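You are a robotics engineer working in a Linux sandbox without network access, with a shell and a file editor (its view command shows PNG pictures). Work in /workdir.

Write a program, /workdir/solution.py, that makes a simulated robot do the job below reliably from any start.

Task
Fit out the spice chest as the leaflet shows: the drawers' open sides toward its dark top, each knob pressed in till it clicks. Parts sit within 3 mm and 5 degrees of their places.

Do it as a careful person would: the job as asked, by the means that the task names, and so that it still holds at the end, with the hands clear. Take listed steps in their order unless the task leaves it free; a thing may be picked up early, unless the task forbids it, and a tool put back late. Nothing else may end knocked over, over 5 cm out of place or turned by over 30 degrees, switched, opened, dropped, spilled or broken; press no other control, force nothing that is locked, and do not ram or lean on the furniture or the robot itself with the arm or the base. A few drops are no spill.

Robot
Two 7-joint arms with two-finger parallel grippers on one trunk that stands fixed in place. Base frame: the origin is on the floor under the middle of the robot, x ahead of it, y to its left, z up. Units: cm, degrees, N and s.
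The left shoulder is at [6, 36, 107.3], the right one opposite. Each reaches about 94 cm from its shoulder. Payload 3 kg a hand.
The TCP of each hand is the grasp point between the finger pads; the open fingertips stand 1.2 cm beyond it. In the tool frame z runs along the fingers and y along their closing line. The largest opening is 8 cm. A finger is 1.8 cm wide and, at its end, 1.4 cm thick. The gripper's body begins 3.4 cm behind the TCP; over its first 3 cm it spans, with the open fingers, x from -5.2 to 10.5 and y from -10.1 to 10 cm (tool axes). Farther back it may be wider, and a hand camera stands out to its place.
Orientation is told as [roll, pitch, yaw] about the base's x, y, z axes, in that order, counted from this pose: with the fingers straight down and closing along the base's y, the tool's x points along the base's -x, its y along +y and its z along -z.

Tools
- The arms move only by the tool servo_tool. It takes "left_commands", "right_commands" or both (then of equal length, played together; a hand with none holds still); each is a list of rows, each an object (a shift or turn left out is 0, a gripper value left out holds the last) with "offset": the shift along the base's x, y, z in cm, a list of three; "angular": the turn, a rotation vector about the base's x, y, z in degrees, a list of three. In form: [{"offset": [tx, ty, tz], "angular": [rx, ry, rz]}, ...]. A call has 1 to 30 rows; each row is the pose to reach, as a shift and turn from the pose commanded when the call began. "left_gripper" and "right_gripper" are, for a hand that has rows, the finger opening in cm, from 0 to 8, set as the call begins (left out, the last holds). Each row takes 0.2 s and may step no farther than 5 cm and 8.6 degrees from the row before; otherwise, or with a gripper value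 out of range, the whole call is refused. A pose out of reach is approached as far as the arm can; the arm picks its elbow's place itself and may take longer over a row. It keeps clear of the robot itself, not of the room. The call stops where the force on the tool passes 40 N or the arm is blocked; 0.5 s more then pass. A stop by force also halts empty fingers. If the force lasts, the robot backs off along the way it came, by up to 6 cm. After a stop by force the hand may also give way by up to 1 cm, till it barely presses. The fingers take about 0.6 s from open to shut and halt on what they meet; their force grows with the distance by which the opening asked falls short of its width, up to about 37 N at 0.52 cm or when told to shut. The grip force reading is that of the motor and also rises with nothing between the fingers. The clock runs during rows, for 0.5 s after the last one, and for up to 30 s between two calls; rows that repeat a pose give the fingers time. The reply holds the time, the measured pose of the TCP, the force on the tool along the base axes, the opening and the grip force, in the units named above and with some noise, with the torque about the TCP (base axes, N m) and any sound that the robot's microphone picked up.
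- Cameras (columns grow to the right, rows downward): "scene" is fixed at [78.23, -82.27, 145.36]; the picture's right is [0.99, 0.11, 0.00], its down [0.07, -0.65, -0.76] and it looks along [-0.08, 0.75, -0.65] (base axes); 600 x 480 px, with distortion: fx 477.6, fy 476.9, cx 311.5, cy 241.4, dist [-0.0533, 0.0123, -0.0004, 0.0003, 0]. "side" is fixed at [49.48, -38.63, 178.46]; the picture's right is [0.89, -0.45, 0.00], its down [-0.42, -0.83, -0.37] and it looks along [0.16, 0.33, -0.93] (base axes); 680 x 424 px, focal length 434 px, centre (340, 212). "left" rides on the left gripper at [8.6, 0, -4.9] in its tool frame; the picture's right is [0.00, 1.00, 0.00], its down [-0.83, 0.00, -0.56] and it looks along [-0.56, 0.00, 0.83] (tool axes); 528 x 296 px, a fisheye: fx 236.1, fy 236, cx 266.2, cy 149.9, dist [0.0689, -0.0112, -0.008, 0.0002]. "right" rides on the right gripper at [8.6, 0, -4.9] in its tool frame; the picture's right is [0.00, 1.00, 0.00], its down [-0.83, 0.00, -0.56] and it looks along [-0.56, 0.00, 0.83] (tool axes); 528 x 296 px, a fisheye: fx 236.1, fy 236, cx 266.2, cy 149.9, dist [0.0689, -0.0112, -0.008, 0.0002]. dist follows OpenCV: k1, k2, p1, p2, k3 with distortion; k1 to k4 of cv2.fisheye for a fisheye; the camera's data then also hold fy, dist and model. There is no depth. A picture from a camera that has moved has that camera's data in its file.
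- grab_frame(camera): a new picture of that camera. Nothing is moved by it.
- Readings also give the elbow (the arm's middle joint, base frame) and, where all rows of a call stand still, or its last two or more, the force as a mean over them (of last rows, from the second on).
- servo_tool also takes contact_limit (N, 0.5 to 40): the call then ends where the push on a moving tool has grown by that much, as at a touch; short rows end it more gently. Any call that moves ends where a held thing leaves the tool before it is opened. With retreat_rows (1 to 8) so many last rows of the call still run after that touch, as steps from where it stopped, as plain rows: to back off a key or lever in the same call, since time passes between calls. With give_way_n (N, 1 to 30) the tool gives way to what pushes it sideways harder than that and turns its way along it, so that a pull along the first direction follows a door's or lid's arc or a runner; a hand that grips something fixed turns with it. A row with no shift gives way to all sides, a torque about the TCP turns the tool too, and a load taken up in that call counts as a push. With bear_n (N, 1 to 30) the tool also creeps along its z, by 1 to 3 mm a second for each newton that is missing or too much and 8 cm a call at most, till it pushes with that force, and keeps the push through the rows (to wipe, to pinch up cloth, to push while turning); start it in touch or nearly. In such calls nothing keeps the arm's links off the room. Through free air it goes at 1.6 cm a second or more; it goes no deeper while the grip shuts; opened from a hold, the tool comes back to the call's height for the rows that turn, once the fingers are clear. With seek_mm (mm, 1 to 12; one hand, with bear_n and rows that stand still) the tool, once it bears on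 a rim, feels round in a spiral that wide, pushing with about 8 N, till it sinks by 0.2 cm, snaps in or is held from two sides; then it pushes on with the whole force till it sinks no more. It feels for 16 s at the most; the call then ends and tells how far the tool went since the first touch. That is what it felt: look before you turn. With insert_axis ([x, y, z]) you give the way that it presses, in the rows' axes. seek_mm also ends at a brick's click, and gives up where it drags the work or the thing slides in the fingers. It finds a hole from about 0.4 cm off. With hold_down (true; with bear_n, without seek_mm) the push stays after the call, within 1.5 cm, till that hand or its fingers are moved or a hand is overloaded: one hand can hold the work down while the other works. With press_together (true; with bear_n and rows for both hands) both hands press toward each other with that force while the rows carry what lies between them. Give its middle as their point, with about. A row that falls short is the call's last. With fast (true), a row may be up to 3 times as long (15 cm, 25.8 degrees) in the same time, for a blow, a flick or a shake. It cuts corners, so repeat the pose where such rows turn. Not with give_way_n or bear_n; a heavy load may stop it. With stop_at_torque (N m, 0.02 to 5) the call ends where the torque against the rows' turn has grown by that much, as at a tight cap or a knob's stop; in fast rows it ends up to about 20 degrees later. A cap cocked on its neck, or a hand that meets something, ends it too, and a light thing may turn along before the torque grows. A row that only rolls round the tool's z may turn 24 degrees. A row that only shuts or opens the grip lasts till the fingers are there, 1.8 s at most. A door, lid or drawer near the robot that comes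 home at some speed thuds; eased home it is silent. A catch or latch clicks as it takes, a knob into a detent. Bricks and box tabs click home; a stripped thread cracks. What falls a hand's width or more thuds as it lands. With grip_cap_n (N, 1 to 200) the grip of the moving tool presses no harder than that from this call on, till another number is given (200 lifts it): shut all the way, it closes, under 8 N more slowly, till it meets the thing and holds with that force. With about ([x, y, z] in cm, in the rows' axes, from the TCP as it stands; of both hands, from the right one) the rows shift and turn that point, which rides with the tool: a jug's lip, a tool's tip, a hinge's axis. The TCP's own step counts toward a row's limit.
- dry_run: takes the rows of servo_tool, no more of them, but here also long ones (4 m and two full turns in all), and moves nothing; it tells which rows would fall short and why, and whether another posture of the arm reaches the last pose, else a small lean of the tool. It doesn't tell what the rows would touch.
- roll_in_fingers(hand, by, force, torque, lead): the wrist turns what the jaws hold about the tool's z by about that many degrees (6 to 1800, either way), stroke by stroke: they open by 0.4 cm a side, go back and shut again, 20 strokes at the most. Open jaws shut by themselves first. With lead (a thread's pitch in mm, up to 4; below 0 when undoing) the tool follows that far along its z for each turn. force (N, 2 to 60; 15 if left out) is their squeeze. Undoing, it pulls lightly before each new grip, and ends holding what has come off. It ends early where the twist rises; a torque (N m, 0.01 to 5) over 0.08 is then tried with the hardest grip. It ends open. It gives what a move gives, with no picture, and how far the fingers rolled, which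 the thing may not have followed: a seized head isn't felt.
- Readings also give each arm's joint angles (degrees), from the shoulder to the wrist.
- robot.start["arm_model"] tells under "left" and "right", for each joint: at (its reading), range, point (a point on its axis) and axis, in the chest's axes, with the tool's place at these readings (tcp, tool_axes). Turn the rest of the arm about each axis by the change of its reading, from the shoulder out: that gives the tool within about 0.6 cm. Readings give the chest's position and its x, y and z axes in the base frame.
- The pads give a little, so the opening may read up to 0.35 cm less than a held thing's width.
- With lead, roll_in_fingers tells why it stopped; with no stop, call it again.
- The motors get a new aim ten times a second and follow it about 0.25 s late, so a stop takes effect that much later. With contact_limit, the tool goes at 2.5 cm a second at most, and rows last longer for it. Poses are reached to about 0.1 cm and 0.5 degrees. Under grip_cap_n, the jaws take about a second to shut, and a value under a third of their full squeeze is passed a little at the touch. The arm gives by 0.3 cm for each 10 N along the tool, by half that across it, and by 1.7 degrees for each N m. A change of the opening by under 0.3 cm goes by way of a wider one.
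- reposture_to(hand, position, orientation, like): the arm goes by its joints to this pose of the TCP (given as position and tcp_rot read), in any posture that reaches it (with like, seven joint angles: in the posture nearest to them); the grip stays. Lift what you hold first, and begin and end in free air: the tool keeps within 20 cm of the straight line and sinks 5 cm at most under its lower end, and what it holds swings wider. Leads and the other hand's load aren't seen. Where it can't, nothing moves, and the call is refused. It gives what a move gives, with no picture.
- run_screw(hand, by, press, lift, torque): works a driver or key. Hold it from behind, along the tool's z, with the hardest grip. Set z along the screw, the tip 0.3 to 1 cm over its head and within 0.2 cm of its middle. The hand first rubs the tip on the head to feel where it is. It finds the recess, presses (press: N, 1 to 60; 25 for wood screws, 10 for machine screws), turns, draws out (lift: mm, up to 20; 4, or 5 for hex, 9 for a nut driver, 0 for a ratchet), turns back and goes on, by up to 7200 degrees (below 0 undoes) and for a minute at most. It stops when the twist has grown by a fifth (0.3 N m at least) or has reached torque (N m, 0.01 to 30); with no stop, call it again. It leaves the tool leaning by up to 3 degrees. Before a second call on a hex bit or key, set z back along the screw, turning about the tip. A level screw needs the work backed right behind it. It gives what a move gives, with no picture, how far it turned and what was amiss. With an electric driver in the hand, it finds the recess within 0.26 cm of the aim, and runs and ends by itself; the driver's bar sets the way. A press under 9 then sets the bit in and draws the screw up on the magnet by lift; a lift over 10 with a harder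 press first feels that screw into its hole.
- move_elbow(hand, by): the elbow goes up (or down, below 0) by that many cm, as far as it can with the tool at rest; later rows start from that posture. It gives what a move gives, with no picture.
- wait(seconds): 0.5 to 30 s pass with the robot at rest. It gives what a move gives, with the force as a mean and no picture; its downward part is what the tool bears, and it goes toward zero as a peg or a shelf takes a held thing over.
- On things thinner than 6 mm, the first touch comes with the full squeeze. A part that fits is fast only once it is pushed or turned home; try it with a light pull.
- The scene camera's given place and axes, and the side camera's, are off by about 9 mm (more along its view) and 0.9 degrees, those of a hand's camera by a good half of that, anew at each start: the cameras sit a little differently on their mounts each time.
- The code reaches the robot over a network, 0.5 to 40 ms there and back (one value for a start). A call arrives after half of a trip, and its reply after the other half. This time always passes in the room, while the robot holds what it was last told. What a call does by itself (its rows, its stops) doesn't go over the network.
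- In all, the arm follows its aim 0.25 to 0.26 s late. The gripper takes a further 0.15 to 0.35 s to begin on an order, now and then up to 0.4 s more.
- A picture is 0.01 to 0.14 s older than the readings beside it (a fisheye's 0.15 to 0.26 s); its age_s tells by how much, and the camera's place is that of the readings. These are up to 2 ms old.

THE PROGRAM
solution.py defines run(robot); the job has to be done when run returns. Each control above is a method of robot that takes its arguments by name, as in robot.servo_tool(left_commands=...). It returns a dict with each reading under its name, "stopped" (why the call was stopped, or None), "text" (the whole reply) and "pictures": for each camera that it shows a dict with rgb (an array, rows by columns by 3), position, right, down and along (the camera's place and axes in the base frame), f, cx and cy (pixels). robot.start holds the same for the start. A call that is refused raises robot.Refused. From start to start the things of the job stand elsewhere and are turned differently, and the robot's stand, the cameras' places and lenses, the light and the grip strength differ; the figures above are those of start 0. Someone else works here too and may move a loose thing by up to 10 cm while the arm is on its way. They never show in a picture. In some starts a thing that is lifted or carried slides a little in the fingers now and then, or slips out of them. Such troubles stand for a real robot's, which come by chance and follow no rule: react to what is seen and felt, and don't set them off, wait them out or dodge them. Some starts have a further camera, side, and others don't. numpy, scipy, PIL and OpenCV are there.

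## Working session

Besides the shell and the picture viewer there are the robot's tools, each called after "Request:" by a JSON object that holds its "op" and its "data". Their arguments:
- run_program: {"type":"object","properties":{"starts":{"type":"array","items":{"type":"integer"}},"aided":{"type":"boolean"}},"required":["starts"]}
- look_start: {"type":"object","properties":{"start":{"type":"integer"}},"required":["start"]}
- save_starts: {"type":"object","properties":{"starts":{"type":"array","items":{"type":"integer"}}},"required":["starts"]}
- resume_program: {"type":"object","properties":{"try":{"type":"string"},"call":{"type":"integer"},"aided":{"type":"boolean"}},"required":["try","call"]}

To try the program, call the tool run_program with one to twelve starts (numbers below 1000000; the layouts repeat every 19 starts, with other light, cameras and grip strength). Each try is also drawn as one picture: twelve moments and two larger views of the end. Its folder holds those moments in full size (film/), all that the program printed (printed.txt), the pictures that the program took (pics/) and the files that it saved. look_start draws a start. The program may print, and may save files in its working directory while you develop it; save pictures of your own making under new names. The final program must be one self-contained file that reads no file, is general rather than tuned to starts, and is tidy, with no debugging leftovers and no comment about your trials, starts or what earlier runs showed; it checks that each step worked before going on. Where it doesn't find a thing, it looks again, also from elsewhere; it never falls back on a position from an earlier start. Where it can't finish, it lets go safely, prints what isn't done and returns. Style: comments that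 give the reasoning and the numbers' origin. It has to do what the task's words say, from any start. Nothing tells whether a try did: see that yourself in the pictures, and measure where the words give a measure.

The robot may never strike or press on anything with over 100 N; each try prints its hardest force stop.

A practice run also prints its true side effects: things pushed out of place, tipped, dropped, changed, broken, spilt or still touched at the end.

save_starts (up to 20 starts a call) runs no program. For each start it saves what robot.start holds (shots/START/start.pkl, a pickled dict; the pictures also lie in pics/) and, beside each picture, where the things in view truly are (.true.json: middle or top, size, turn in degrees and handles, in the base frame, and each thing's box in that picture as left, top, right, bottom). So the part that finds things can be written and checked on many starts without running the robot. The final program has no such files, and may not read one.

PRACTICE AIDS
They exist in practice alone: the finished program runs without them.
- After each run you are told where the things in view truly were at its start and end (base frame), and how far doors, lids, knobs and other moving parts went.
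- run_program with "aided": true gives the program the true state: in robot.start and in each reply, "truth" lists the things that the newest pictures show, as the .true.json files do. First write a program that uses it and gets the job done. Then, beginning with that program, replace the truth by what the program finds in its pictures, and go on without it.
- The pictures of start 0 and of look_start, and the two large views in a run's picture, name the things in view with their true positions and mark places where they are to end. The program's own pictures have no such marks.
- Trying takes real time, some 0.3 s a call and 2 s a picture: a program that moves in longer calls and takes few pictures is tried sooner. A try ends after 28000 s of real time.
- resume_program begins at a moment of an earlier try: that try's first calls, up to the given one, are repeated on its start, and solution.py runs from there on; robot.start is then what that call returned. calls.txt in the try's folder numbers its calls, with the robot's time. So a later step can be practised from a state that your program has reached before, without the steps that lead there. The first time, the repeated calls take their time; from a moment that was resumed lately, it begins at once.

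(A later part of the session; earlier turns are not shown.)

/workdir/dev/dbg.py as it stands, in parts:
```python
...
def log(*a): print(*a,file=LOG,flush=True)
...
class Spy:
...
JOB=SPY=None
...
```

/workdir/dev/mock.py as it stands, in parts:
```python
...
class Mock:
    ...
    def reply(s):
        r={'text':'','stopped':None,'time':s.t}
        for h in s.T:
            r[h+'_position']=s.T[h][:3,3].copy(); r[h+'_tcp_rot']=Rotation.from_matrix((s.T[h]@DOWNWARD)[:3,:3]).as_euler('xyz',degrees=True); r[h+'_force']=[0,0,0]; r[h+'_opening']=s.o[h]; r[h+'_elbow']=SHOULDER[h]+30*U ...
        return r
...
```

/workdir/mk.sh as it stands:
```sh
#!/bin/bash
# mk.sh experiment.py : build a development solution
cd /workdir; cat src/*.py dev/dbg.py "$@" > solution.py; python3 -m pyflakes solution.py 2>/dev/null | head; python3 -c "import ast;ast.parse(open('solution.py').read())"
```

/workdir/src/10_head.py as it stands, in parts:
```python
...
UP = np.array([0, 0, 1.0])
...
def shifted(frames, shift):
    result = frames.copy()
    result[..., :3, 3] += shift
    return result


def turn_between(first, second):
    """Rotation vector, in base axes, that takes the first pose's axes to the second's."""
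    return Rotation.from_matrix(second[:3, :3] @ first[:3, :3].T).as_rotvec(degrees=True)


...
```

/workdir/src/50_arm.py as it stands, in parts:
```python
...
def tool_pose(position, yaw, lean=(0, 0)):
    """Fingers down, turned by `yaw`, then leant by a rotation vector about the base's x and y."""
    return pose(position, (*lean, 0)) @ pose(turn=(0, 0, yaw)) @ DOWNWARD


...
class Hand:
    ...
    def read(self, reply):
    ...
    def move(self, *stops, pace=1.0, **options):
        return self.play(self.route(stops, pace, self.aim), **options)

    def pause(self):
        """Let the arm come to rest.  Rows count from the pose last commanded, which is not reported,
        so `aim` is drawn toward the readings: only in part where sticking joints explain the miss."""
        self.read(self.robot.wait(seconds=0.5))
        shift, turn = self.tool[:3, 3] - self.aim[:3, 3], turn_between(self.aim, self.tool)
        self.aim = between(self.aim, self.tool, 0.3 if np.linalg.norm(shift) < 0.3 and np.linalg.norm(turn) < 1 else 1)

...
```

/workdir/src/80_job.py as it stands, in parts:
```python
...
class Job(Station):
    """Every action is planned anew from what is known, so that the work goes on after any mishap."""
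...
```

```bash
cd /workdir && sed -n 1,300p src/80_job.py
```

```text
# ---------------------------------------------------------------------------------------------
# The job
# ---------------------------------------------------------------------------------------------
TOUCH = 2.5  # N; five times the force reading's noise, and too little to push the case away
HOVER = 6.5  # above a thing that is to be touched: a part that sticks in its opening stands that high
# How a part may lie in the fingers (tool axes): the pads leave it free only to slide and pivot between them.
PLAY = np.array([0.3, 0.05, 0.3, 0.3, 3.0, 0.3])


def spare_of(kind):
    """How far above its seat a part may be let go, where the fingers have no room to follow it."""
    return 0.15 if kind == 'knob' else 2.8


class Job(Station):
    """Every action is planned anew from what is known, so that the work goes on after any mishap."""

    def __init__(self, robot):
        super().__init__(robot)
        self.drawn = np.zeros(3)  # how far the rest has been drawn from its place

    def loose(self, kind):
        return [thing for thing in self.all(kind) if not thing.host]

    def seats(self, part):
        return [self.case.pose @ place @ turn for place in self.vacant(part.kind) for turn in part.symmetries()]

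    def holds(self, things):
        holders = [hand for hand in self.hands if hand.held in things]
        return [Holds(hand, thing, self.obstacles(thing)) for thing in things for hand in holders or self.hands
                if hand.held in (thing, None) and (hand.held or not holders) and not thing.lost]

    # -----------------------------------------------------------------------------------------
    # Taking and leaving
    # -----------------------------------------------------------------------------------------
    def grasp(self, plan):
        hand, thing = plan.hand, plan.thing
        self.clear_for(hand, [thing.pose @ plan.pick])
        self.travel(hand, backed_off(thing.pose @ plan.pick, 7), opening_for(plan.width))
        hand.failures.append(thing.pose @ plan.pick)  # until it has worked
        self.expect(thing, [hand.look()])
        arrived = self.reach(plan)
        # It may have been moved while the hand came down.
        merit = self.confirm(thing, [hand.look()])
        astray = np.linalg.norm((thing.pose @ plan.pick - hand.tool)[:3, 3]) > 1.0
        self.pinch(plan, arrived and not astray and merit > 0.5 * BELIEVED[thing.kind])

    def reach(self, plan):
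        """Bring the open fingers round a thing.  Tells whether nothing stopped them."""
        hand, pick = plan.hand, plan.thing.pose @ plan.pick
        hand.settle(backed_off(pick, 2.6))
        hand.move(pick, pace=0.1, contact_limit=5)
        return np.linalg.norm((pick - hand.tool)[:3, 3]) < 0.4

    def pinch(self, plan, ready):
        """Shut the fingers if they are ready, and withdraw unless they then have the thing."""
        hand, thing = plan.hand, plan.thing
        if ready:
            hand.set_opening(0)
            if abs(hand.opening - plan.width + 0.05) < 0.3:
                hand.held, hand.hold, hand.width = thing, inverse(plan.grip), hand.opening
                hand.failures.pop()
                return
            hand.set_opening(opening_for(plan.width))
        hand.move(backed_off(hand.aim, 5))
        raise Mishap(f'the fingers did not get the {thing.kind}', thing.middle)

    def take(self, plan):
        if not plan.hand.held:
            self.grasp(plan)
            self.lift(plan.hand)

    def lift(self, hand):
        hand.move(shifted(hand.aim, 2.5 * UP), pace=0.15)

    def release(self, hand):
        hand.held = None
        hand.set_opening(opening_for(hand.width))
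        hand.move(backed_off(hand.aim, 3), pace=0.3)

    def watch(self, hand, lowest):
        """Bring the other hand's camera to where it sees the held part's broad side, since the hand's
        own camera sees it only edge on.  Tells whether it got to such a place."""
        part, watcher = hand.held, hand.other
        corners = to_local(hand.tool, part.middle + np.minimum(0.8 * (part.corners - part.middle), [9, 9, -0.4]))
        target = np.r_[part.middle[:2], part.corners[:, 2].min()]
        boxes = hand_boxes(hand.opening) + [[-0.3] * 3, [0.3] * 3]
        shown = np.array([1 - behind(boxes, eye, corners).mean() for eye in to_local(hand.tool, EYES + target)])
        merits = 2 * shown * np.abs(unit(EYES) @ hand.tool[:3, 1]) - 0.01 * np.linalg.norm(EYES, axis=1)
        busy = hand.solids([shifted(hand.tool, UP), lowest]).reshape(-1, 5, 3)
        cost, tool = viewpoint(watcher, target, merits, np.concatenate([busy, self.walls]))
        arrived = cost < 0 and bool(self.way(watcher, tool, 8.0)) and self.tries(self.travel, watcher, tool, 8.0)
        if gaps(watcher.solids(), busy)[0] < 1.0:  # the arm picks its elbow's place itself
            self.park(watcher, False)
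            return False
        return arrived

    def gauge(self, hand, watched, hosts=()):
        """Measure how the part lies in the fingers, in the same pictures as what it is to go into."""
        part, views = hand.held, [hand.look()]
        if watched:
            views.append(hand.other.look())
            views[1].slack = 5 * SHAKE  # the arms do not agree with each other as well as each with itself
        if hosts:
            self.expect(self.case, views)
        start, trials = [thing.pose for thing in (part, *hosts)], []
        for search in (False, True):
            for thing, frame in zip((part, *hosts), start):
                thing.pose = frame
            if search:
                align(Freedom(part, hand.tool, PLAY), views, self.scene, (0.9, 0, 0.9, 0, 9, 0))
            freedoms = [sliding(host, 0.3, 1) if host is self.case else sliding(host, 0.1, 0.5) for host in hosts]
            fit([Freedom(part, hand.tool, PLAY)] + freedoms, views, self.scene, (3, 2, 1.2, 1.0))
            trials.append((support(part, views, self.scene)[0] - 0.04 * search, [thing.pose for thing in (part, *hosts)]))
        merit, frames = max(trials, key=lambda trial: trial[0])
        for thing, frame in zip((part, *hosts), frames):
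            thing.pose = frame
            if thing.host:
                thing.place = inverse(thing.host.pose) @ frame
        self.carry_along()
        hand.hold = inverse(hand.tool) @ part.pose
        if 'drawer' in part.kind:
            read_faces(part, views, self.scene)
            if part.signs[0] > part.signs[1]:
                part.turn_round()
                hand.hold = inverse(hand.tool) @ part.pose
                raise Mishap(f'the {part.kind} is the other way round')
        return merit

    def put_down(self, hand, goal):
        part, hand.held.place = hand.held, None
        self.clear_for(hand, [goal @ inverse(hand.hold)])
        self.travel(hand, shifted(goal, 2 * UP) @ inverse(hand.hold))
        self.gauge(hand, self.watch(hand, goal @ inverse(hand.hold)))
        hand.settle(shifted(goal, 0.5 * UP) @ inverse(hand.hold))
        hand.creep(1.5, TOUCH)
        if part.middle[2] - to_world(goal, part.centre)[2] > 0.6:
            hand.failures.append(hand.tool)
            self.lift(hand)
            raise Mishap(f'something is under the {part.kind}', part.middle)
        self.release(hand)
        part.pose = goal
        hand.move(backed_off(hand.aim, 4))
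        self.expect(part, [hand.look()])

    # -----------------------------------------------------------------------------------------
    # Fitting
    # -----------------------------------------------------------------------------------------
    def insert(self, hand, place):
        """Fit the held part, whose seat is `place` in the case's frame."""
        part, entry = hand.held, entry_of(hand.held.kind)
        host, part.place, hand.clicked = self.case, place, False
        if part.kind == 'knob':
            host = min(self.all('small drawer', 'wide drawer'), key=lambda drawer: np.linalg.norm((drawer.place - place)[:3, 3]))
            place = inverse(host.place) @ place
            place[:2, 3] = 0

        def tool_at(height):
            return shifted(host.pose @ place @ inverse(hand.hold), height * UP)

        def height():
            return part.pose[2, 3] + (part.pose[2, :3] @ part.centre) - Thing(part.kind, host.pose @ place).middle[2]

        hosts = list(dict.fromkeys([self.case, host]))
        self.clear_for(hand, [tool_at(0)])
        self.travel(hand, tool_at(entry + 1.5))
        watched = self.watch(hand, tool_at(0))
        for attempt in range(4):
            self.gauge(hand, watched, hosts)
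            hand.settle(tool_at(entry + 0.3))
            if self.enter(hand, entry, height, attempt) and self.lower(hand, watched, hosts, tool_at, height):
                break
            hand.move(shifted(hand.aim, (entry + 1.5 - height()) * UP), pace=0.2)
        else:
            hand.failures.append(tool_at(spare_of(part.kind)))
            raise Mishap(f'the {part.kind} does not go in', self.case.middle)
        self.release(hand)
        part.host, part.place = self.case, inverse(self.case.pose) @ host.pose @ place
        self.carry_along()
        self.press(hand, part)

    def enter(self, hand, entry, height, attempt):
        """Start the part in its opening.  Where it meets a rim, feel for the opening."""
        kind = hand.held.kind
        bite = min(0.9, entry - 0.15)
        if not hand.creep(0.3 + bite, TOUCH) or height() < entry - 0.6:
            return True
        if kind == 'knob' or kind == 'divider' and attempt:
            hand.play([hand.aim], bear_n=4, seek_mm=4, insert_axis=[0, 0, -1])
        else:
            # Along the part's length is where the gauging is least sure.
            along, across = hand.held.pose[:3, :2].T
            phase = np.linspace(0, 2 * np.pi, 25)[1:]
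            hand.play([shifted(hand.aim, 0.3 * np.sin(angle) * along + 0.08 * attempt * np.sin(4 * angle) * across)
                       for angle in phase], bear_n=3)
        return height() < entry - 0.6

    def lower(self, hand, watched, hosts, tool_at, height):
        """Take a started part down as far as the fingers have room.  Tells whether it got there."""
        part = hand.held
        if part.kind == 'knob':
            hand.creep(max(0.1, height() + 0.3), 8)
            return height() < 0.3
        # One end may have stayed on the rim, with the part pivoting in the fingers.
        self.gauge(hand, watched, hosts)
        if height() > DEPTH - 0.5 or np.linalg.norm(turn_between(hand.tool, tool_at(0))) > 2:
            return False
        heights = np.arange(0, spare_of(part.kind) + 0.1, 0.2)
        room = gaps(arm_solids(hand.side, np.array([tool_at(h) for h in heights]), opening_for(hand.width)), self.obstacles())
        lowest = heights[np.argmax(np.r_[room[:-1] > 0.1, True])]
        hand.move(shifted(hand.aim, min(0.0, lowest - height()) * UP), pace=0.08, contact_limit=7)
        return height() < lowest + 1.0

    def hover(self, points, obstacles):
        """Bring shut fingers over the first of the points, turned so that they could touch all of them.
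        Returns the hand, or None."""
        tools = np.array([shifted(POKES, point + 0.6 * UP) for point in points])
        options = []
        for hand in self.hands:
            above = shifted(tools[0], HOVER * UP)
            costs = strain(hand.side, above) + hand.reluctance(above) + np.mean([poking(hand, row, obstacles) for row in tools], axis=0)
            options.append((costs.min(), hand, tools[:, costs.argmin()]))
        cost, hand, path = min(options, key=lambda option: option[0])
        if np.isinf(cost):
            return None
        self.clear_for(hand, path)
        self.travel(hand, shifted(path[0], HOVER * UP), 0.0)
        return hand

    def press(self, hand, part):
        """Press a part home with the shut fingertips, which also feel whether it is all the way down."""
        top = part.corners[:, 2].max()
        tips = solids(hand_boxes(0.0)[FINGERS], hand.tool)
        under = hand.tool[2, 3] - (tips[:, 3, 2] - (np.abs(tips[:, :3, 2]) * tips[:, 4]).sum(axis=1)).min()
        target = hand.tool.copy()
        target[:3, 3] = np.r_[part.middle[:2] - FINGERTIP * hand.tool[:2, 2], top + under]
        hand.set_opening(0)
        hand.move(shifted(target, max(2.5, hand.aim[2, 3] - target[2, 3]) * UP))
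        hand.move(shifted(target, 0.4 * UP), pace=0.08, contact_limit=6)
        for force in (8, 20):
            touched = hand.creep(hand.tool[2, 3] - target[2, 3] + 0.7, force)
            proud = hand.tool[2, 3] - target[2, 3]  # at home it is within 0.1 of nothing
            if not touched or proud < 0.18 and (hand.clicked or part.kind != 'knob'):
                break
        hand.move(shifted(hand.aim, 4 * UP))
        part.home = bool(touched) and -0.5 < proud < 0.28
        if not part.home:
            part.host, part.place, part.lost = None, None, True
            raise Mishap(f'the {part.kind} is not felt at home', part.middle)

    # -----------------------------------------------------------------------------------------
    # Making room
    # -----------------------------------------------------------------------------------------
    def stands(self, holds, rank, reserved):
        """Poses in which a part could be left, with their costs: spot by spot, the best first."""
        part = holds[0].thing
        spots = np.array([[x, y, TABLE] for x in range(58, 82, 2) for y in range(-48, 49, 2)], float)
        if part.kind == 'knob' and rank == 0 and tilt_of(part.pose) > 45:
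            # The hand that rights a knob ends with its camera below it, so this takes a raised place.
            spots = to_world(self.rest.pose, [[x, y, self.rest.shape.high[2]] for x in (-4, 0, 4) for y in (-3, 3)])
        tops = to_world(self.case.pose, [place[:3, 3] + DEPTH * UP for place in self.vacant(part.kind)])
        lean = 6 * (rank > 0)  # the hand that is to turn it will lean, and needs more room and reach
        beyond = {hand: np.maximum(0, upright_stretch(hand.side, spots + 2 * part.half[2] * UP) - STRETCH + 2 + lean) / (1 + lean)
                  for hand in self.hands}
        way = np.linalg.norm(spots[:, :2] - part.middle[:2], axis=1)
        costs = (0.03 * way + np.min([beyond[hold.hand] for hold in holds], axis=0)
                 + np.min([beyond[hand] + 0.3 * max(0, upright_stretch(hand.side, tops).min() - STRETCH) for hand in beyond], axis=0))
        if rank == 3:  # only worth it if it opens new ways: elsewhere, and best where both hands reach
            costs += 9 * (way < 8) + 2 * np.max(list(beyond.values()), axis=0)
        turns = np.array([level_pose(0, 0, -TABLE, yaw) @ stance for stance in part.stances(rank) for yaw in range(0, 360, 45)])
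        frames = shifted(np.tile(turns, (len(spots), 1, 1, 1)), spots[:, None])
        shapes = solids(part.bounds, shifted(frames, 2.6 * (spots[:, None, 2:] > TABLE + 1) * UP).reshape(-1, 4, 4))
        others = np.concatenate([holds[0].obstacles, grown(self.walls, 2 + lean), reserved])
        room = gaps(shapes, others, 6.0 + lean / 2).reshape(len(spots), -1)
        front = (shapes[:, 0, 3, 0] - (np.abs(shapes[:, 0, :3, 0]) * shapes[:, 0, 4]).sum(axis=1)).reshape(room.shape)
        costs = np.where((room > 2.5) & (front > self.front + 4), costs[:, None] + 0.5 * (room.max() - room), np.inf)
        symmetries = part.symmetries() if rank or part.kind != 'knob' else [np.eye(4)]
        for _ in range(12):
            best = costs.min(axis=1).argmin()
            free = np.isfinite(costs[best])
            if free.any():
                yield (frames[best, free, None] @ symmetries).reshape(-1, 4, 4), np.repeat(costs[best, free], len(symmetries))
            costs[np.linalg.norm(spots - spots[best], axis=1) < 4.5] = np.inf

    def staging(self, holds, ranks, reserved):
        """A plan that leaves a part on a free spot, as near to upright as one grip gets it, and so that
        the next grip can get it nearer still."""
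        holds = [hold for hold in holds if len(hold.grips)]
        for rank in range(ranks if holds else 0):
            part, obstacles = holds[0].thing, holds[0].obstacles
            for goals, costs in self.stands(holds, rank, reserved):
                while plan := cheapest(hold.best(goals, costs, spare=0.2) for hold in holds):
                    there = Thing(part.kind, plan.goal)
                    if rank in (0, 3) or self.staging([Holds(hand, there, obstacles, there.better_stances())
                                                       for hand in self.hands], rank, reserved):
                        return plan
                    alike = (goals[:, None, :3, :3] * (plan.goal @ part.symmetries())[:, :3, :3]).sum(axis=(2, 3)).max(axis=1) > 2.9
                    costs = np.where(alike, np.inf, costs)
        return None
```

```bash
cd /workdir && sed -n 300,600p src/80_job.py
```

```text
    def set_aside(self, part, reserved=NOTHING, ranks=4):
        """Put a part on a free spot from which it can be fitted.  Tells whether there was a way to."""
        plan = self.staging(self.holds([part]), ranks, reserved)
        if plan:
            self.take(plan)
            self.put_down(plan.hand, plan.goal)
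        return bool(plan)

    def hand_over(self, part):
        """Turn a board or drawer by passing it to the other hand.  Tells whether there was a way to."""
        place = np.array([self.front + 9, 0, TABLE + 12])
        options = [passing(holds, self.seats(part), place) for holds in self.holds([part]) if part.kind != 'knob']
        give, take = min(filter(None, options), key=lambda plans: plans[0].cost, default=(None, None))
        if give:
            self.take(give)
            part.place, meet = None, give.goal @ inverse(give.hand.hold)
            self.clear_for(give.hand, [meet])
            self.travel(give.hand, meet)
            take.hand.failures.append(give.goal @ take.pick)  # until it has worked
            self.travel(take.hand, backed_off(part.pose @ take.pick, 8), opening_for(take.width), False)
            self.gauge(give.hand, True)
            self.pinch(take, self.reach(take))
            self.release(give.hand)
            give.hand.move(backed_off(give.hand.aim, 6))
        return bool(give)

    def make_way(self, base, needs, reserved=NOTHING):
        """Slide the case or the rest, so that upright fingers reach the points in `needs` (for each
        side) and it is clear of `reserved`; or first move a part that is in its way.  Tells whether
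        anything was done."""
        shifts = np.array([[x, y, 0] for x in np.arange(-16, 9.0) for y in np.arange(-16, 17.0)])
        length = np.linalg.norm(shifts, axis=1)
        limit = np.where(length > 0, STRETCH - 1.0, STRETCH - 0.4)  # once it is slid, leave room for error
        costs = 0.06 * length + 0.3 * (length > 0) + 9 * (base.corners[:, 0].min() + shifts[:, 0] < self.front + 2) * (shifts[:, 0] < 0)
        for side, points in needs.items():
            costs += 2 * np.maximum(0, upright_stretch(side, np.array(points)[:, None] + shifts).max(axis=0) - limit)
        if base is self.rest:  # it is no part of the chest, so it has to end within 5 cm of where it stood
            astray = np.linalg.norm(self.drawn + shifts, axis=1)
            costs += (astray > 4.3) * (0.5 + 0.1 * astray)
        ends = solids(base.bounds, shifted(np.tile(base.pose, (len(shifts), 1, 1)), shifts))
        costs += 9 * (gaps(ends, reserved) < 0.5)
        order = np.flatnonzero(costs <= costs[length == 0])
        sweeps = np.repeat(ends[order], 9, axis=1)
        sweeps[:, :, 3] -= np.linspace(0, 1, 9)[:, None] * shifts[order, None]
        riders = [thing for thing in self.standing if base is self.rest and self.rests(thing)]
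        blocking = {}
        for thing in self.standing:
            if thing is not base and thing not in riders and not thing.lost:
                shape, now = solids_of([thing]), gaps(ends[length == 0], solids_of([thing]))[0]
                # Beside the case there must also be room for the hand that is to take it.
                room = {'knob': 4.2, 'small drawer': 2.6, 'wide drawer': 2.6}.get(thing.kind, 1) if base is self.case else 0.5
                blocking[thing] = (gaps(sweeps, shape) < min(0.7, now - 0.05)) | (gaps(ends[order], shape, 5.0) < min(room, now - 0.05))
                costs[order] += blocking[thing] * (1.0 if thing.kind in STEPS and thing.kind not in BOARDS else 99)
        for k in np.argsort(costs[order])[:40]:
            if length[order[k]] == 0:
                break
            blockers = [thing for thing in blocking if blocking[thing][k]]
            if any(self.set_aside(thing, sweeps[k]) for thing in blockers):
                return True
            if not blockers and self.slide(base, riders, shifts[order[k]]):
                return True
        return False

    def rests(self, thing):
        """Whether it is a board that stands in the rest."""
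        return thing.kind in BOARDS and abs(thing.corners[:, 2].min() - TABLE - REST_FLOOR) < 0.3 and abs(thing.pose[2, 2]) > 0.99

    def slide(self, base, riders, shift):
        """Draw the case by a wall, or the rest by a board in it, along the bench."""
        plans = []
        for handle in riders or [base]:
            others = self.obstacles(handle)
            for hand in self.hands:
                holds = Holds(hand, handle, others)
                holds.obstacles = self.obstacles(base, *riders, fitted=base is not self.case)
                # The less the pull turns it, the better the grip holds.
                lever = np.cross((handle.pose @ holds.grips)[:, :3, 3] - base.middle, unit(shift))[:, 2]
                holds.costs = holds.costs + 0.15 * np.abs(lever) + 0.5 * (handle.kind == 'divider')
                plans.append(None if hand.held else holds.best([shifted(handle.pose, shift)]))
        plan = cheapest(plans)
        if not plan:
            return False
        hand = plan.hand
        self.clear_for(hand, [plan.goal @ plan.grip])
        self.grasp(plan)
        goal = shifted(hand.aim, shift)
        start, before = plan.thing.pose, {thing: thing.pose for thing in [base] + riders}
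        try:
            hand.move(goal, pace=0.1, contact_limit=15)
            self.release(hand)
        finally:
            shift = (plan.thing.pose - start)[:3, 3] * [1, 1, 0]
            self.drawn += shift * (base is self.rest)
            for thing, frame in before.items():
                thing.pose = shifted(frame, shift)
            self.carry_along()
        self.review(base.middle)
        return True

    def case_needs(self):
        """For each side, the places still to be filled with boards or drawers that lie nearer to that arm."""
        needs = collections.defaultdict(list)
        for kind in list(STEPS)[:-1]:
            middles = [thing.middle for thing in self.loose(kind) if not thing.lost]
            if middles:
                side = 'left' if np.mean(middles, axis=0)[1] > 0 else 'right'
                needs[side] += [to_world(self.case.pose, place[:3, 3] + (DEPTH + 4) * UP) for place in self.vacant(kind)]
        return needs

    def uncover(self, part):
        """Move something that keeps the hands from gripping or touching a part.  Tells whether anything
        was done."""
        fixed = np.concatenate([solids_of(self.all('rest', 'rack')), self.walls])
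        movable = [thing for thing in self.standing if thing is not part and not thing.lost and thing.kind not in ('rest', 'rack')]
        trouble = [5 if thing.kind in BOARDS else 3 for thing in movable]
        options = []
        for hand in self.hands:
            holds, touches = Holds(hand, part, fixed), shifted(POKES, part.top + 0.6 * UP)
            costs = np.r_[holds.costs, 5 + poking(hand, touches, fixed)]
            arms = arm_solids(hand.side, np.concatenate([part.pose @ holds.picks, touches]),
                              np.r_[opening_for(holds.widths), np.zeros(len(touches))])[np.isfinite(costs)]
            blocks = np.array([gaps(arms, solids_of([thing]), 0.1) < 0 for thing in movable]).T
            options += zip(costs[np.isfinite(costs)] + blocks @ trouble, arms, map(tuple, blocks))
        tried = set()
        for _, arm, blocked in sorted(options, key=lambda option: option[0]):
            if blocked not in tried and len(tried) < 4 and any(blocked):
                tried.add(blocked)
                for thing in itertools.compress(movable, blocked):
                    if self.make_way(thing, {}, grown(arm, 1.5)) if thing is self.case else self.set_aside(thing, arm, 1):
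                        return True
        return False

    def way_out(self, part):
        """Shifts that lead a part round the other things to a place where a hand can grip it from above."""
        steps = np.arange(-24, 25, 2.0)
        shifts, here = np.dstack(np.meshgrid(steps, steps, [0], indexing='ij')), (len(steps) // 2,) * 2
        others = np.concatenate([self.obstacles(part), solids(self.case.bounds, self.case.pose)])

        def everywhere(frame):
            return shifted(np.tile(frame, (len(steps) ** 2, 1, 1)), shifts.reshape(-1, 3))

        bedded, ends = part.bedded()[0], []
        grips, widths, costs = grips_of(part.kind)
        tools = bedded @ grips
        costs = costs + np.where(gaps(solids(hand_boxes(widths), tools), BENCH_TOP) > 0.05, (posture('left', tools)[2] / 25) ** 2, np.inf)
        for k, side in itertools.product(np.argsort(costs)[:6], SHOULDER):
            ends.append(strain(side, everywhere(tools[k])) + crowding(side, everywhere(tools[k]), np.full(len(steps) ** 2, widths[k]),
                                                                      grown(others, 0.7)))
        room, gap = (gaps(solids(part.bounds, everywhere(frame)), others) for frame in (bedded, shifted(part.pose, 0.3 * UP)))
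        ends, gap = np.where(room > 0.5, np.min(ends, axis=0), np.inf).reshape(shifts.shape[:2]), gap.reshape(shifts.shape[:2])
        tolls = 0.3 + 3 * np.maximum(0, min(0.3, gap[here]) - gap) ** 2  # it may brush past things, but not go through them
        tolls[part.corners[:, 0].min() + shifts[..., 0] < min(self.front + 3, part.corners[:, 0].min())] = np.inf
        costs, ends[here] = ends, np.inf
        for _ in range(2 * len(steps)):
            costs = np.minimum(ends, ndimage.minimum_filter(costs + tolls, 3, mode='constant', cval=np.inf))
        cells = [here]
        while costs[cells[-1]] < min(ends[cells[-1]], 20):
            near = [cell for cell in np.ndindex(costs.shape) if np.abs(np.subtract(cell, cells[-1])).max() == 1]
            cells.append(min(near, key=lambda cell: costs[cell] + tolls[cell] + 1e-3 * np.hypot(*np.subtract(cell, cells[-1]))))
        return shifts[tuple(np.transpose(cells))]

    def drag(self, part):
        """Draw a part that offers no grip into the open, with the fingertips resting on it.  Tells
        whether there was a way to."""
        shifts = [] if self.rests(part) else self.way_out(part)
        for count in range(len(shifts), 1, -1):
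            hand = self.hover(part.top + shifts[:count], self.obstacles(part))
            if hand:
                hand.move(shifted(hand.aim, -(HOVER - 1.2) * UP), pace=0.15, contact_limit=4)
                hand.creep(2.5, TOUCH)
                rows = hand.route([shifted(hand.aim, shift) for shift in shifts[1:count]], 0.3, hand.aim)
                hand.play(rows[:30], bear_n=3)
                part.pose, part.lost = shifted(part.pose, (hand.tool[:3, 3] - part.top) * [1, 1, 0]), True
                hand.move(shifted(hand.aim, 5 * UP))
                self.review(part.middle)
                return True
        return False

    # -----------------------------------------------------------------------------------------
    # The steps
    # -----------------------------------------------------------------------------------------
    def fit_one(self, parts):
        """Take one of the parts to a place of its kind, if a single grip does for that."""
        kind = parts[0].kind
        plan = cheapest(hold.best(self.seats(parts[0]), spare=spare_of(kind), most_lean=46 if kind == 'knob' else 32) for hold in self.holds(parts))
        if plan:
            place = inverse(self.case.pose) @ plan.goal
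            self.take(plan)
            self.insert(plan.hand, place)
        return bool(plan)

    def regrasp(self, part):
        """Make a part easier to fit, by the first means that there is.  Tells whether there was one."""
        return (self.set_aside(part, ranks=1) or self.hand_over(part) or self.set_aside(part)
                or not any(hand.held for hand in self.hands) and (self.drag(part) or self.uncover(part)))

    def advance(self, kind):
        """Do the next thing that brings a part of this kind nearer to its place."""
        held = [hand.held for hand in self.hands if hand.held]
        for part in self.all(kind):
            if part.host and not part.home and not held:
                hand = self.hover([np.r_[part.middle[:2], part.corners[:, 2].max()]], self.obstacles(fitted=False))
                if not hand:
                    raise Mishap(f'no finger gets to the {kind}', part.middle)
                self.press(hand, part)
                return
        over_case = solids(self.case.bounds + [[1, 1, 0], [-1, -1, 9]], self.case.pose)
        strays = [thing for thing in self.standing
                  if thing.kind in STEPS and not thing.lost and gaps(solids_of([thing])[None], over_case)[0] < 0]
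        parts = held or strays or [thing for thing in self.loose(kind) if not thing.lost]
        if self.case.lost or not parts:
            raise Mishap(f'the {"case" if self.case.lost else kind} is not to be seen', self.case.middle)
        # One that has fallen is the hardest to fit, so it gets the first choice of places.
        fallen = [part for part in parts if not part.upright]
        if not (held or strays or fallen):
            tops = [part.middle + (part.half[2] + 1) * UP for part in parts if self.rests(part)]
            if (self.make_way(self.case, self.case_needs())
                    or tops and self.make_way(self.rest, {'left' if tops[0][1] > 0 else 'right': tops})):
                return
        for group in (fallen, parts):
            due = [part for part in group if part.kind == kind]
            if due and self.fit_one(due) or any(map(self.regrasp, group)):
                return
        raise Mishap(f'no grip gets the {parts[0].kind} to its place', parts[0].middle)

    def inspect(self):
        """Look the finished chest over.  A knob that is not seen in its place is felt for again."""
        views = self.look_round(self.case.middle, (140, 220))
        self.expect(self.case, views)
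        for knob in self.all('knob'):
            knob.home = rating(knob, views, self.scene) > 0.5 * BELIEVED['knob']

    def work(self):
        """Go on until all is fitted, or until too many actions or mishaps have not got one more part in."""
        place, inspected, most, actions, mishaps = None, False, 0, 0, 0
        while actions < 25 and mishaps < 8:
            undone = [kind for kind in STEPS for part in self.all(kind) if not part.home]
            if len(self.things) - len(undone) > most:
                most, actions, mishaps = len(self.things) - len(undone), 0, 0
            actions += 1
            try:
                if self.front is None:
                    self.survey()
                elif place is not None:
                    self.review(place)
                elif undone:
                    self.advance(undone[0])
                elif not inspected:
                    self.inspect()
                    inspected = True
                else:
                    return
                place = None
            except Mishap as mishap:
                print(f'Trouble: {mishap}.')
                place, mishaps = mishap.place, mishaps + 1

    def finish(self):
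        """Leave nothing in the hands and the hands clear, and tell how things stand."""
        for hand in self.hands:
            if hand.held:
                self.tries(self.set_aside, hand.held)
            if hand.held:  # let it down where it is, until it rests on something
                self.tries(lambda: hand.move(shifted(hand.aim, (TABLE - hand.held.corners[:, 2].min()) * UP),
                                             pace=0.1, contact_limit=4))
                self.tries(self.release, hand)
        for hand in self.hands:
            if not self.tries(self.park, hand):
                self.tries(hand.move, raised(hand.side, hand.aim, 100))
        undone = [part.kind for part in self.all(*STEPS) if not part.home]
        print('Not fitted: ' + ', '.join(undone) + '.' if undone else 'The chest is fitted out.')


def run(robot):
    job = Job(robot)
    try:
        job.work()
    finally:
        job.finish()
```

```bash
cd /workdir && cat dev/dbg.py dev/inj.py dev/ed.py dev/lg.sh dev/ev.sh dev/mock.sh; cat dev/mock.py dev/mock3.py
```

```text
# ---- development helpers
import pickle, time, traceback, os, resource
np.set_printoptions(precision=2,suppress=True,linewidth=200,legacy='1.25')
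LOG=open('log.txt','w')
def log(*a): print(*a,file=LOG,flush=True)
KIND={'spice chest case':'case','one-groove shelf':'lower shelf','two-groove shelf':'upper shelf','divider':'divider','small drawer':'small drawer','wide drawer':'wide drawer','drawer knob':'knob','knob rack':'rack','shelf rest':'rest'}
class Spy:
    def __init__(s,r): s.r=r; s.start=r.start; s.Refused=r.Refused; s.last=r.start; s.n=0; s.np=0; s.f=open('log.pkl','wb'); s.truth=[]
    def __getattr__(s,name):
        def f(**k):
            out=getattr(s.r,name)(**k); s.n+=1
            if name=='grab_frame':
                p={a:b for a,b in out['pictures'][k['camera']].items() if a!='rgb'}; s.truth=out.get('truth',[])
                s.dump('pic',dict(n=s.n,i=s.np,side=k['camera'],read={a:b for a,b in s.last.items() if a not in('pictures','truth')},pic=p,truth=s.truth,state=state()))
                log(f'#{s.n} pic {s.np}',k['camera']); s.np+=1
            elif name=='dry_run': log(f'#{s.n} dry',out['text'][:300])
            else:
                s.last=out
                hs=[h for h in('left','right') if h+'_commands' in k or k.get('hand')==h]
                ex=[l[:150] for l in out['text'].split('\n') if not l.startswith(('hardest','stops so','left_','right_','chest','time','left joints','right joints'))]
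                for h in hs:
                    log(f"#{s.n} {out['time']:.1f} {h[0]} n{len(k.get(h+'_commands',[]))}",{a[-7:]:(round(b,1) if isinstance(b,float) else b) for a,b in k.items() if 'commands' not in a} or '',np.array(out[h+'_position']),np.array(out[h+'_tcp_rot']),'F',np.array(out[h+'_force']),'o',out[h+'_opening'],*(['ELBOW',out['left_elbow']] if out['left_elbow'][1]>42 else []),ex or '')
            return out
        return f
    def dump(s,*a): pickle.dump(a,s.f); s.f.flush()
JOB=SPY=None
def state():
    if JOB is None: return None
    return dict(things=[(t.kind,t.pose.copy(),t.lost,t.signs.copy(),t.place if t.host else None) for t in JOB.things],drawn=JOB.drawn.copy(),front=JOB.front,walls=JOB.walls,
      hands={h.side:dict(mount=h.camera.mount.copy(),bench=h.camera.bench,held=JOB.things.index(h.held) if h.held else None,hold=h.hold,width=h.width) for h in JOB.hands})
def six(T): return np.r_[T[:3,3],turn_between(np.eye(4),T)]
def brief(a):
    if isinstance(a,Thing): return f'{a.kind}@{a.middle.round(1)}'
    if isinstance(a,Hand): return a.side
    if isinstance(a,Plan): return f'{a.hand.side} {brief(a.thing)} cost {a.cost:.1f} w {a.width:.1f} at {(a.thing.pose@a.pick)[:3,3]} {tool_angles(a.hand.side,a.thing.pose@a.pick).round()}'
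    if isinstance(a,np.ndarray): return str(a[:3,3]) if a.shape==(4,4) else str(a) if a.size<7 else ''
    if isinstance(a,(float,np.floating)): return f'{a:.2f}'
    if isinstance(a,(bool,np.bool_,int,str)): return str(a)
    return ''
def trace(cls,name,before=False):
    f=getattr(cls,name)
    def g(s,*a,**k):
        if before: log('>>',name,*map(brief,a))
        p=a[0].pose if a and isinstance(a[0],Thing) else None
        h=a[0].hold if name=='gauge' else None; c=s.case.pose
        try: r=f(s,*a,**k)
        except Mishap as m:
            if not hasattr(m,'told'): m.told=1; log('!! MISHAP',name,m,m.place)
            raise
        x=''
        if p is not None: x=f'moved {(a[0].pose-p)[:2,3]} {wrapped(yaw_of(a[0].pose)-yaw_of(p)):.1f}'
        if h is not None:
            t=a[0].held; d=np.r_[to_world(a[0].hold,t.centre)-to_world(h,t.centre),turn_between(h,a[0].hold)]
            x=f'hold {d} case {(s.case.pose-c)[:2,3]} {wrapped(yaw_of(s.case.pose)-yaw_of(c)):.1f} in case {six(inverse(s.case.pose)@t.pose)[:3]}'
        if not before or r is not None: log('<<',name,*([] if before else map(brief,a)),'=',brief(r),x)
        return r
    setattr(cls,name,g)
for n in ('grasp','insert','put_down','review','slide','uncover','drag','advance','inspect'): trace(Job,n,True)
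for n in ('confirm','gauge','press','watch','enter','lower'): trace(Job,n)
def stock(tag):
    log('STOCK',tag,*[f"{''.join(w[0] for w in t.kind.split())}{'?' if t.lost else ''}({t.middle[0]:.1f},{t.middle[1]:.1f},{yaw_of(t.pose):.0f}{'' if tilt_of(t.pose)<1 else ',t%d'%tilt_of(t.pose)}){t.signs.round() if t.signs.any() else ''}" for t in JOB.standing])
_tf=Job.tell_faces
def tf(s,v): _tf(s,v); stock('')
Job.tell_faces=tf
def run(robot):
    global JOB,SPY
    SPY=Spy(robot); JOB=Job(SPY)
    try: prepare(JOB); JOB.work()
    except Exception: log(traceback.format_exc()); print('CRASH',traceback.format_exc()[-300:])
    try: JOB.finish()
    except Exception: log(traceback.format_exc()); print('CRASH',traceback.format_exc()[-300:])
    log('END',[t.kind for t in JOB.all(*STEPS) if not t.host],'cpu',round(time.process_time()),'MB',resource.getrusage(0).ru_maxrss//1024)
START=int(os.getcwd().split('start')[-1])
def prepare(j): pass
def restore(j,run,pic):
    f=open(f'/workdir/runs/{run}/log.pkl','rb')
    while True:
        k,p=pickle.load(f)
        if k=='pic' and p['i']==pic: break
    st=p['state']; j.front,j.walls,j.drawn=st['front'],st['walls'],st['drawn']
    for t,(k,T,lost,signs,place) in zip(j.things,st['things']):
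        t.pose,t.lost,t.signs,t.place=T,lost,signs,place; t.host=j.case if place is not None else None; t.home=place is not None
    for h in j.hands:
        d=st['hands'][h.side]; h.camera.mount[:]=d['mount']; h.camera.bench=d['bench']; h.hold,h.width=d['hold'],d['width']; h.held=None if d['held'] is None else j.things[d['held']]
RNG=np.random.default_rng(START)
DROPS={'lower shelf':[1],'upper shelf':[1],'divider':[1,1],'small drawer':[0,1,0,1],'wide drawer':[1],'knob':[1,0,1,0,1]}
SEEN=set(); _ins=Job.insert; _play=Hand.play; Hand.armed=False
def ins(s,h,place):
    t=h.held; n=sum(x.home for x in s.all(t.kind))
    if (t.kind,n) not in SEEN: SEEN.add((t.kind,n)); h.armed=DROPS[t.kind][n]
    return _ins(s,h,place)
def play(s,poses,opening=None,**o):
    if s.armed and s.held and not o:
        s.armed=False; k=min(int(RNG.integers(0,6)),max(0,len(poses)-4)); t=s.held; log('INJECT',t.kind,k,len(poses))
        if k: _play(s,poses[:k])
        s.held=None; _play(s,poses[k:k+5],opening=min(8,s.width+1)); s.held=t; s.width=99
        s.read(s.reply)
    return _play(s,poses,opening,**o)
Job.insert=ins; Hand.play=play
def sub(f,a,b,n=1):
    f='/workdir/src/'+[x for x in __import__('os').listdir('/workdir/src') if x.startswith(f)][0]
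    s=open(f).read(); assert s.count(a)>=1,(f,a); open(f,'w').write(s.replace(a,b) if n==0 else s.replace(a,b,n))
def cut(f,a,b,new):
    f='/workdir/src/'+[x for x in __import__('os').listdir('/workdir/src') if x.startswith(f)][0]
    s=open(f).read(); i=s.index(a); j=s.index(b,i+1) if b else len(s); open(f,'w').write(s[:i]+new+s[j:])
#!/bin/bash
# lg.sh run pattern before after
grep -v " pic " /workdir/runs/$1/log.txt | sed "s/'hardest press[^']*',* *//; s/'stops so far[^']*',* *//; s/the force on the tool changed.*/touch/; s/ \[\]$//; s/  */ /g; s/\[ /[/g; s/ \]/]/g" | grep -B$3 -A$4 -m${5:-1} -E -- "$2" | cut -c1-${W:-190}
#!/bin/bash
# ev.sh run pattern before after : events only
grep -E "^>>|MISHAP|INJECT|^<< (confirm|press|enter|lower)" /workdir/runs/$1/log.txt | sed 's/  */ /g; s/\[ /[/g; s/ \]/]/g' | grep -v "^<< ${SKIP:-confirm}" | grep -B$3 -A$4 -m${5:-1} -E -- "$2" | cut -c1-${W:-150}
#!/bin/bash
cd /workdir; (python3 dev/mock.py "list($1)[::2]" > tmp/m0.txt 2>&1 & python3 dev/mock.py "list($1)[1::2]" > tmp/m1.txt 2>&1; wait); cat tmp/m0.txt tmp/m1.txt | sort -s -n -k1,1
exec(open('/workdir/dev/lib.py').read())
Ls=pickle.load(open('/workdir/dev/layouts.pkl','rb'))
def short(t): return ''.join(w[0] for w in t.kind.split())
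class Mock:
    class Refused(Exception): pass
    def __init__(s,k):
        st=pickle.load(open(f'/workdir/shots/{k%19}/start.pkl','rb')); s.T={h:tool_of(st,h) for h in('left','right')}; s.o={'left':8.,'right':8.}; s.t=0; s.w=0; s.n=0; s.start=s.reply(); s.notes=[]
    def reply(s):
        r={'text':'','stopped':None,'time':s.t}
        for h in s.T:
            r[h+'_position']=s.T[h][:3,3].copy(); r[h+'_tcp_rot']=Rotation.from_matrix((s.T[h]@DOWNWARD)[:3,:3]).as_euler('xyz',degrees=True); r[h+'_force']=[0,0,0]; r[h+'_opening']=s.o[h]; r[h+'_elbow']=SHOULDER[h]+30*UP
        return r
    def wait(s,seconds): s.t+=seconds; return s.reply()
    def servo_tool(s,**k):
        s.n+=1
        for h in s.T:
            if h+'_commands' in k:
                T0=s.T[h]; prev=T0
                if h+'_gripper' in k: s.o[h]=k[h+'_gripper'] or s.w; s.w=0
                for r in k[h+'_commands']:
                    T=pose(T0[:3,3]+r['offset'],r['angular']); T[:3,:3]=T[:3,:3]@T0[:3,:3]; s.t+=.2
                    assert np.linalg.norm(T[:3,3]-prev[:3,3])<5 and np.linalg.norm(turn_between(prev,T))<8.6
                    if stretch(h,T)>71.9: s.notes.append(f'stretch{stretch(h,T):.1f}')
                    if abs(posture(h,T)[1])>162: s.notes.append(f'roll{posture(h,T)[1]:.0f}')
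                    prev=T
                s.T[h]=T; s.t+=.5
        return s.reply()
def layout(k):
    th=truth_things([Ls[k%19]])
    if not any(t.kind=='rest' for t in th):
        u=[t for t in th if t.kind=='upper shelf'][0]; th.append(Thing('rest',shifted(u.pose,-.7*UP)))
    if k>=19:   # perturbed copies
        rng=np.random.default_rng(k)
        for t in th:
            if t.kind in('case','knob') or 'drawer' in t.kind:
                for _ in range(30):
                    p=t.pose; t.pose=shifted(p@level_pose(0,0,0,rng.uniform(-180,180) if t.kind!='case' else rng.choice([0,0,90,-90,180])+rng.uniform(-30,30)),np.r_[rng.uniform(-6,6,2),0])
                    if gaps(solids(t.bounds,t.pose)[None],np.concatenate([solids(o.bounds,o.pose) for o in th if o is not t]))[0]>1.5 and t.corners[:,0].min()>53.5 and min(np.linalg.norm(t.middle-SHOULDER[s]) for s in SHOULDER)<93.5 and (t.kind!='case' or t.middle[0]<84): break
                    t.pose=p
    return th
class MJ(Job):
    def survey(s):
        for t in layout(s.k):
            m=[x for x in s.all(t.kind) if x.lost][0]; m.pose,m.lost=t.pose,False
        for h in s.hands: s.park(h)
        s.front,left=pickle.load(open('/workdir/dev/edges.pkl','rb'))[s.k%19]; s.walls=np.concatenate([LEAFLET, block(45, 130, left - 0.5, 90, TABLE, 200)])
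    def confirm(s,*a): return 1
    def gauge(s,*a): return 1
    def review(s,p): pass
    def press(s,h,p): p.home=True
    def inspect(s): pass
    def pinch(s,plan,ready):
        h=plan.hand; T=plan.thing.pose@plan.pick; sk=np.linalg.norm(turn_between(plan.pick,plan.grip)); ln=posture(h.side,T)[2]
        s.out.append(('=>' if h.other.held else '')+f'{h.side[0].upper()}{short(plan.thing)}'+(f'{ln:.0f}°' if ln>1 else '')+(f'sk{sk:.0f}' if sk>1 else '')+('x' if plan.width>6.9 else '')+(f'({plan.cost:.1f})' if plan.cost>3 else ''))
        s.robot.w=plan.width; Job.pinch(s,plan,ready)
    def drag(s,t):
        m=t.middle; ok=Job.drag(s,t)
        if ok:
            s.out.append(f'drag{(t.middle-m)[:2].round()}'); t.lost=False
            if gaps(solids(t.bounds,t.bedded()[0])[None],s.obstacles(t))[0]>-.1: t.pose=t.bedded()[0]
        return ok
    def put_down(s,h,g): s.out.append(f'>[{g[0,3]:.0f},{g[1,3]:.0f}'+(' '+'xyz'[np.abs(g[2,:3]).argmax()]+str(round(tilt_of(g))) if tilt_of(g)>1 else '')+']'); Job.put_down(s,h,g)
    def slide(s,b,r,sh):
        ok=Job.slide(s,b,r,sh)
        if ok: s.out.append(f'~{b.kind}[{sh[0]:.0f},{sh[1]:.0f}]')
        return ok
    def watch(s,*a):
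        w=Job.watch(s,*a)
        if not w: s.out.append('nw')
        return w
Hand.look=lambda s:s.read(s.robot.wait(.6))
if __name__=='__main__':
  for k in eval(sys.argv[1]):
    r=Mock(k); j=MJ(r); j.k=k; j.robot=r; j.out=[]; t0=time.time()
    import builtins; seen=[]
    def print(*a):
        j.out.append('!'+str(a[0])); seen.append(1)
        if len(seen)>3: raise KeyboardInterrupt
    try: j.work()
    except KeyboardInterrupt: pass
    builtins.print(k,'OK' if all(t.host for t in j.all(*STEPS)) else 'FAIL',f'cpu{time.time()-t0:.0f} t{r.t:.0f} n{r.n}',' '.join(j.out),sorted(set(r.notes))[::3] or '',flush=True)
# recover from states taken from real logs: mock3.py run:pic ...
__name__='x'; exec(open('/workdir/dev/mock.py').read()); exec(open('/workdir/dev/L.py').read())
import builtins
def from_state(st,k=0):
    r=Mock(k); j=MJ(r); j.robot=r; j.out=[]; j.front,j.walls,j.drawn=st['front'],st['walls'],st['drawn'].copy()
    for t,(kind,T,lost,signs,place) in zip(j.things,st['things']):
        t.pose,t.lost,t.place=T.copy(),False,place; t.host=j.case if place is not None else None; t.home=place is not None
    for h in j.hands: j.park(h)
    return j
def go(j,name,t=None):
    global print
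    t0=time.time(); seen=[]; t=t or [t for t in j.standing if not t.upright][0]; j.dropped=t
    st=f'{name} {short(t)} {t.middle.round()} up{t.pose[2,:3].round(1)}'.replace('  ',' ')
    def print(*a):
        j.out.append('!'+str(a[0])[9:40]); seen.append(1)
        if len(seen)>2: raise KeyboardInterrupt
    def press(h,p):
        p.home=True
        if p is t: raise KeyboardInterrupt
    j.press=press
    try: j.work()
    except KeyboardInterrupt: pass
    builtins.print('OK' if t.home else 'FAIL',st,f'cpu{time.time()-t0:.0f}',' '.join(j.out),sorted(set(j.robot.notes))[::3] or '',flush=True)
if sys.argv[1:] and ':' in sys.argv[1]:
  for a in sys.argv[1:]:
    run,i=a.split(':'); go(from_state([p for p in load(run) if p.get('i')==int(i)][0]['state']),a)
```

```bash
cd /workdir && cat > tmp/x_elbow.py <<'EOF'
def run(robot):
    global JOB,SPY
    SPY=Spy(robot); j=JOB=Job(SPY)
    L,R=j.hands
    def rep(tag,h):
        log(tag,h.side,'t',h.reply['time'],'swivel',round(np.degrees(h.swivel),1),'elbow',h.reply[h.side+'_elbow'],'q',h.reply[h.side+'_joint angles'],'miss',(h.tool-h.aim)[:3,3],turn_between(h.aim,h.tool))
    def up(h,by):
        try:
            r=SPY.move_elbow(hand=h.side,by=by); h.read(r); log('   TEXT',[l for l in r['text'].split('\n') if not l.startswith(('left_','right_','chest','time'))],r['stopped'])
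        except robot.Refused as e: log('   REFUSED',e)
        rep(f'elbow {by}',h)
    rep('start',L); up(L,30)
    for h,s in ((L,1),(R,-1)):
        for p,yaw,lean in (((62,30,98),0,(0,0)),((80,30,98),60,(0,-45)),((82,10,95),-60,(-25,-35)),((62,36,96),0,(0,0)),((70,42,96),-100,(40,0)),((60,30,98),0,(0,0))):
            h.move(tool_pose((p[0],s*p[1],p[2]),s*yaw,(s*lean[0],lean[1]))); h.pause(); rep(f'at {p} {yaw} {lean}',h)
            if abs(h.swivel)>.1: up(h,20); h.move(shifted(h.aim,UP)); h.pause(); rep('after row',h)
        up(h,-5); up(h,2); up(h,60)
EOF
./mk.sh tmp/x_elbow.py
```

```text
(no output)
```

Request:
{"op": "run_program", "data": {"starts": [0]}}

```text
start 0: the program ran to its end; ended at 73 s after 40 calls; force stops 0; side effects: none; picture: runs/018_start0/film.png
truly, at the start (base frame, cm): spice chest case middle [80.1, -10.1, 78.1], turned 95.0 degrees; one-groove shelf middle [82.4, 23.2, 78.2], turned -90.0 degrees; two-groove shelf middle [76.4, 23.1, 78.2], turned -90.0 degrees; divider middle [70.4, 26.4, 78.2], turned -90.0 degrees; divider middle [70.4, 19.8, 78.2], turned -90.0 degrees; wide drawer middle [59.5, -34.0, 77.5], turned 73.0 degrees; small drawer middle [61.0, -18.3, 77.5], turned 1.0 degrees; small drawer middle [82.4, -45.1, 77.5], turned -171.0 degrees; small drawer middle [59.9, -1.0, 77.5], turned 84.0 degrees; small drawer middle [77.2, -29.3, 77.5], turned 60.0 degrees; drawer knob middle [77.7, 6.0, 75.5], turned -40.0 degrees; drawer knob middle [85.4, 34.2, 75.5], turned -104.0 degrees; drawer knob middle [57.3, 21.3, 75.5], turned -143.0 degrees; drawer knob middle [70.8, 5.1, 75.5], turned 107.0 degrees; drawer knob middle [85.6, 11.9, 75.5], turned 97.0 degrees; knob rack middle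 [63.0, 20.5, 74.9], turned -90.0 degrees
truly, at the end (base frame, cm): spice chest case middle [80.1, -10.1, 78.1], turned 95.0 degrees; one-groove shelf middle [82.4, 23.2, 78.2], turned -90.0 degrees; two-groove shelf middle [76.4, 23.1, 78.2], turned -90.0 degrees; divider middle [70.4, 26.4, 78.2], turned -90.0 degrees; divider middle [70.4, 19.8, 78.2], turned -90.0 degrees; wide drawer middle [59.5, -34.0, 77.5], turned 73.0 degrees; small drawer middle [61.0, -18.3, 77.5], turned 1.0 degrees; small drawer middle [82.4, -45.1, 77.5], turned -171.0 degrees; small drawer middle [59.9, -1.0, 77.5], turned 84.0 degrees; small drawer middle [77.2, -29.3, 77.5], turned 60.0 degrees; drawer knob middle [77.7, 6.0, 75.5], turned -40.0 degrees; drawer knob middle [85.4, 34.2, 75.5], turned -104.0 degrees; drawer knob middle [57.3, 21.3, 75.5], turned -143.0 degrees; drawer knob middle [70.8, 5.1, 75.5], turned 107.0 degrees; drawer knob middle [85.6, 11.9, 75.5], turned 97.0 degrees; knob rack middle [63.0, 20.5, 74.9], turned -90.0 degrees
```

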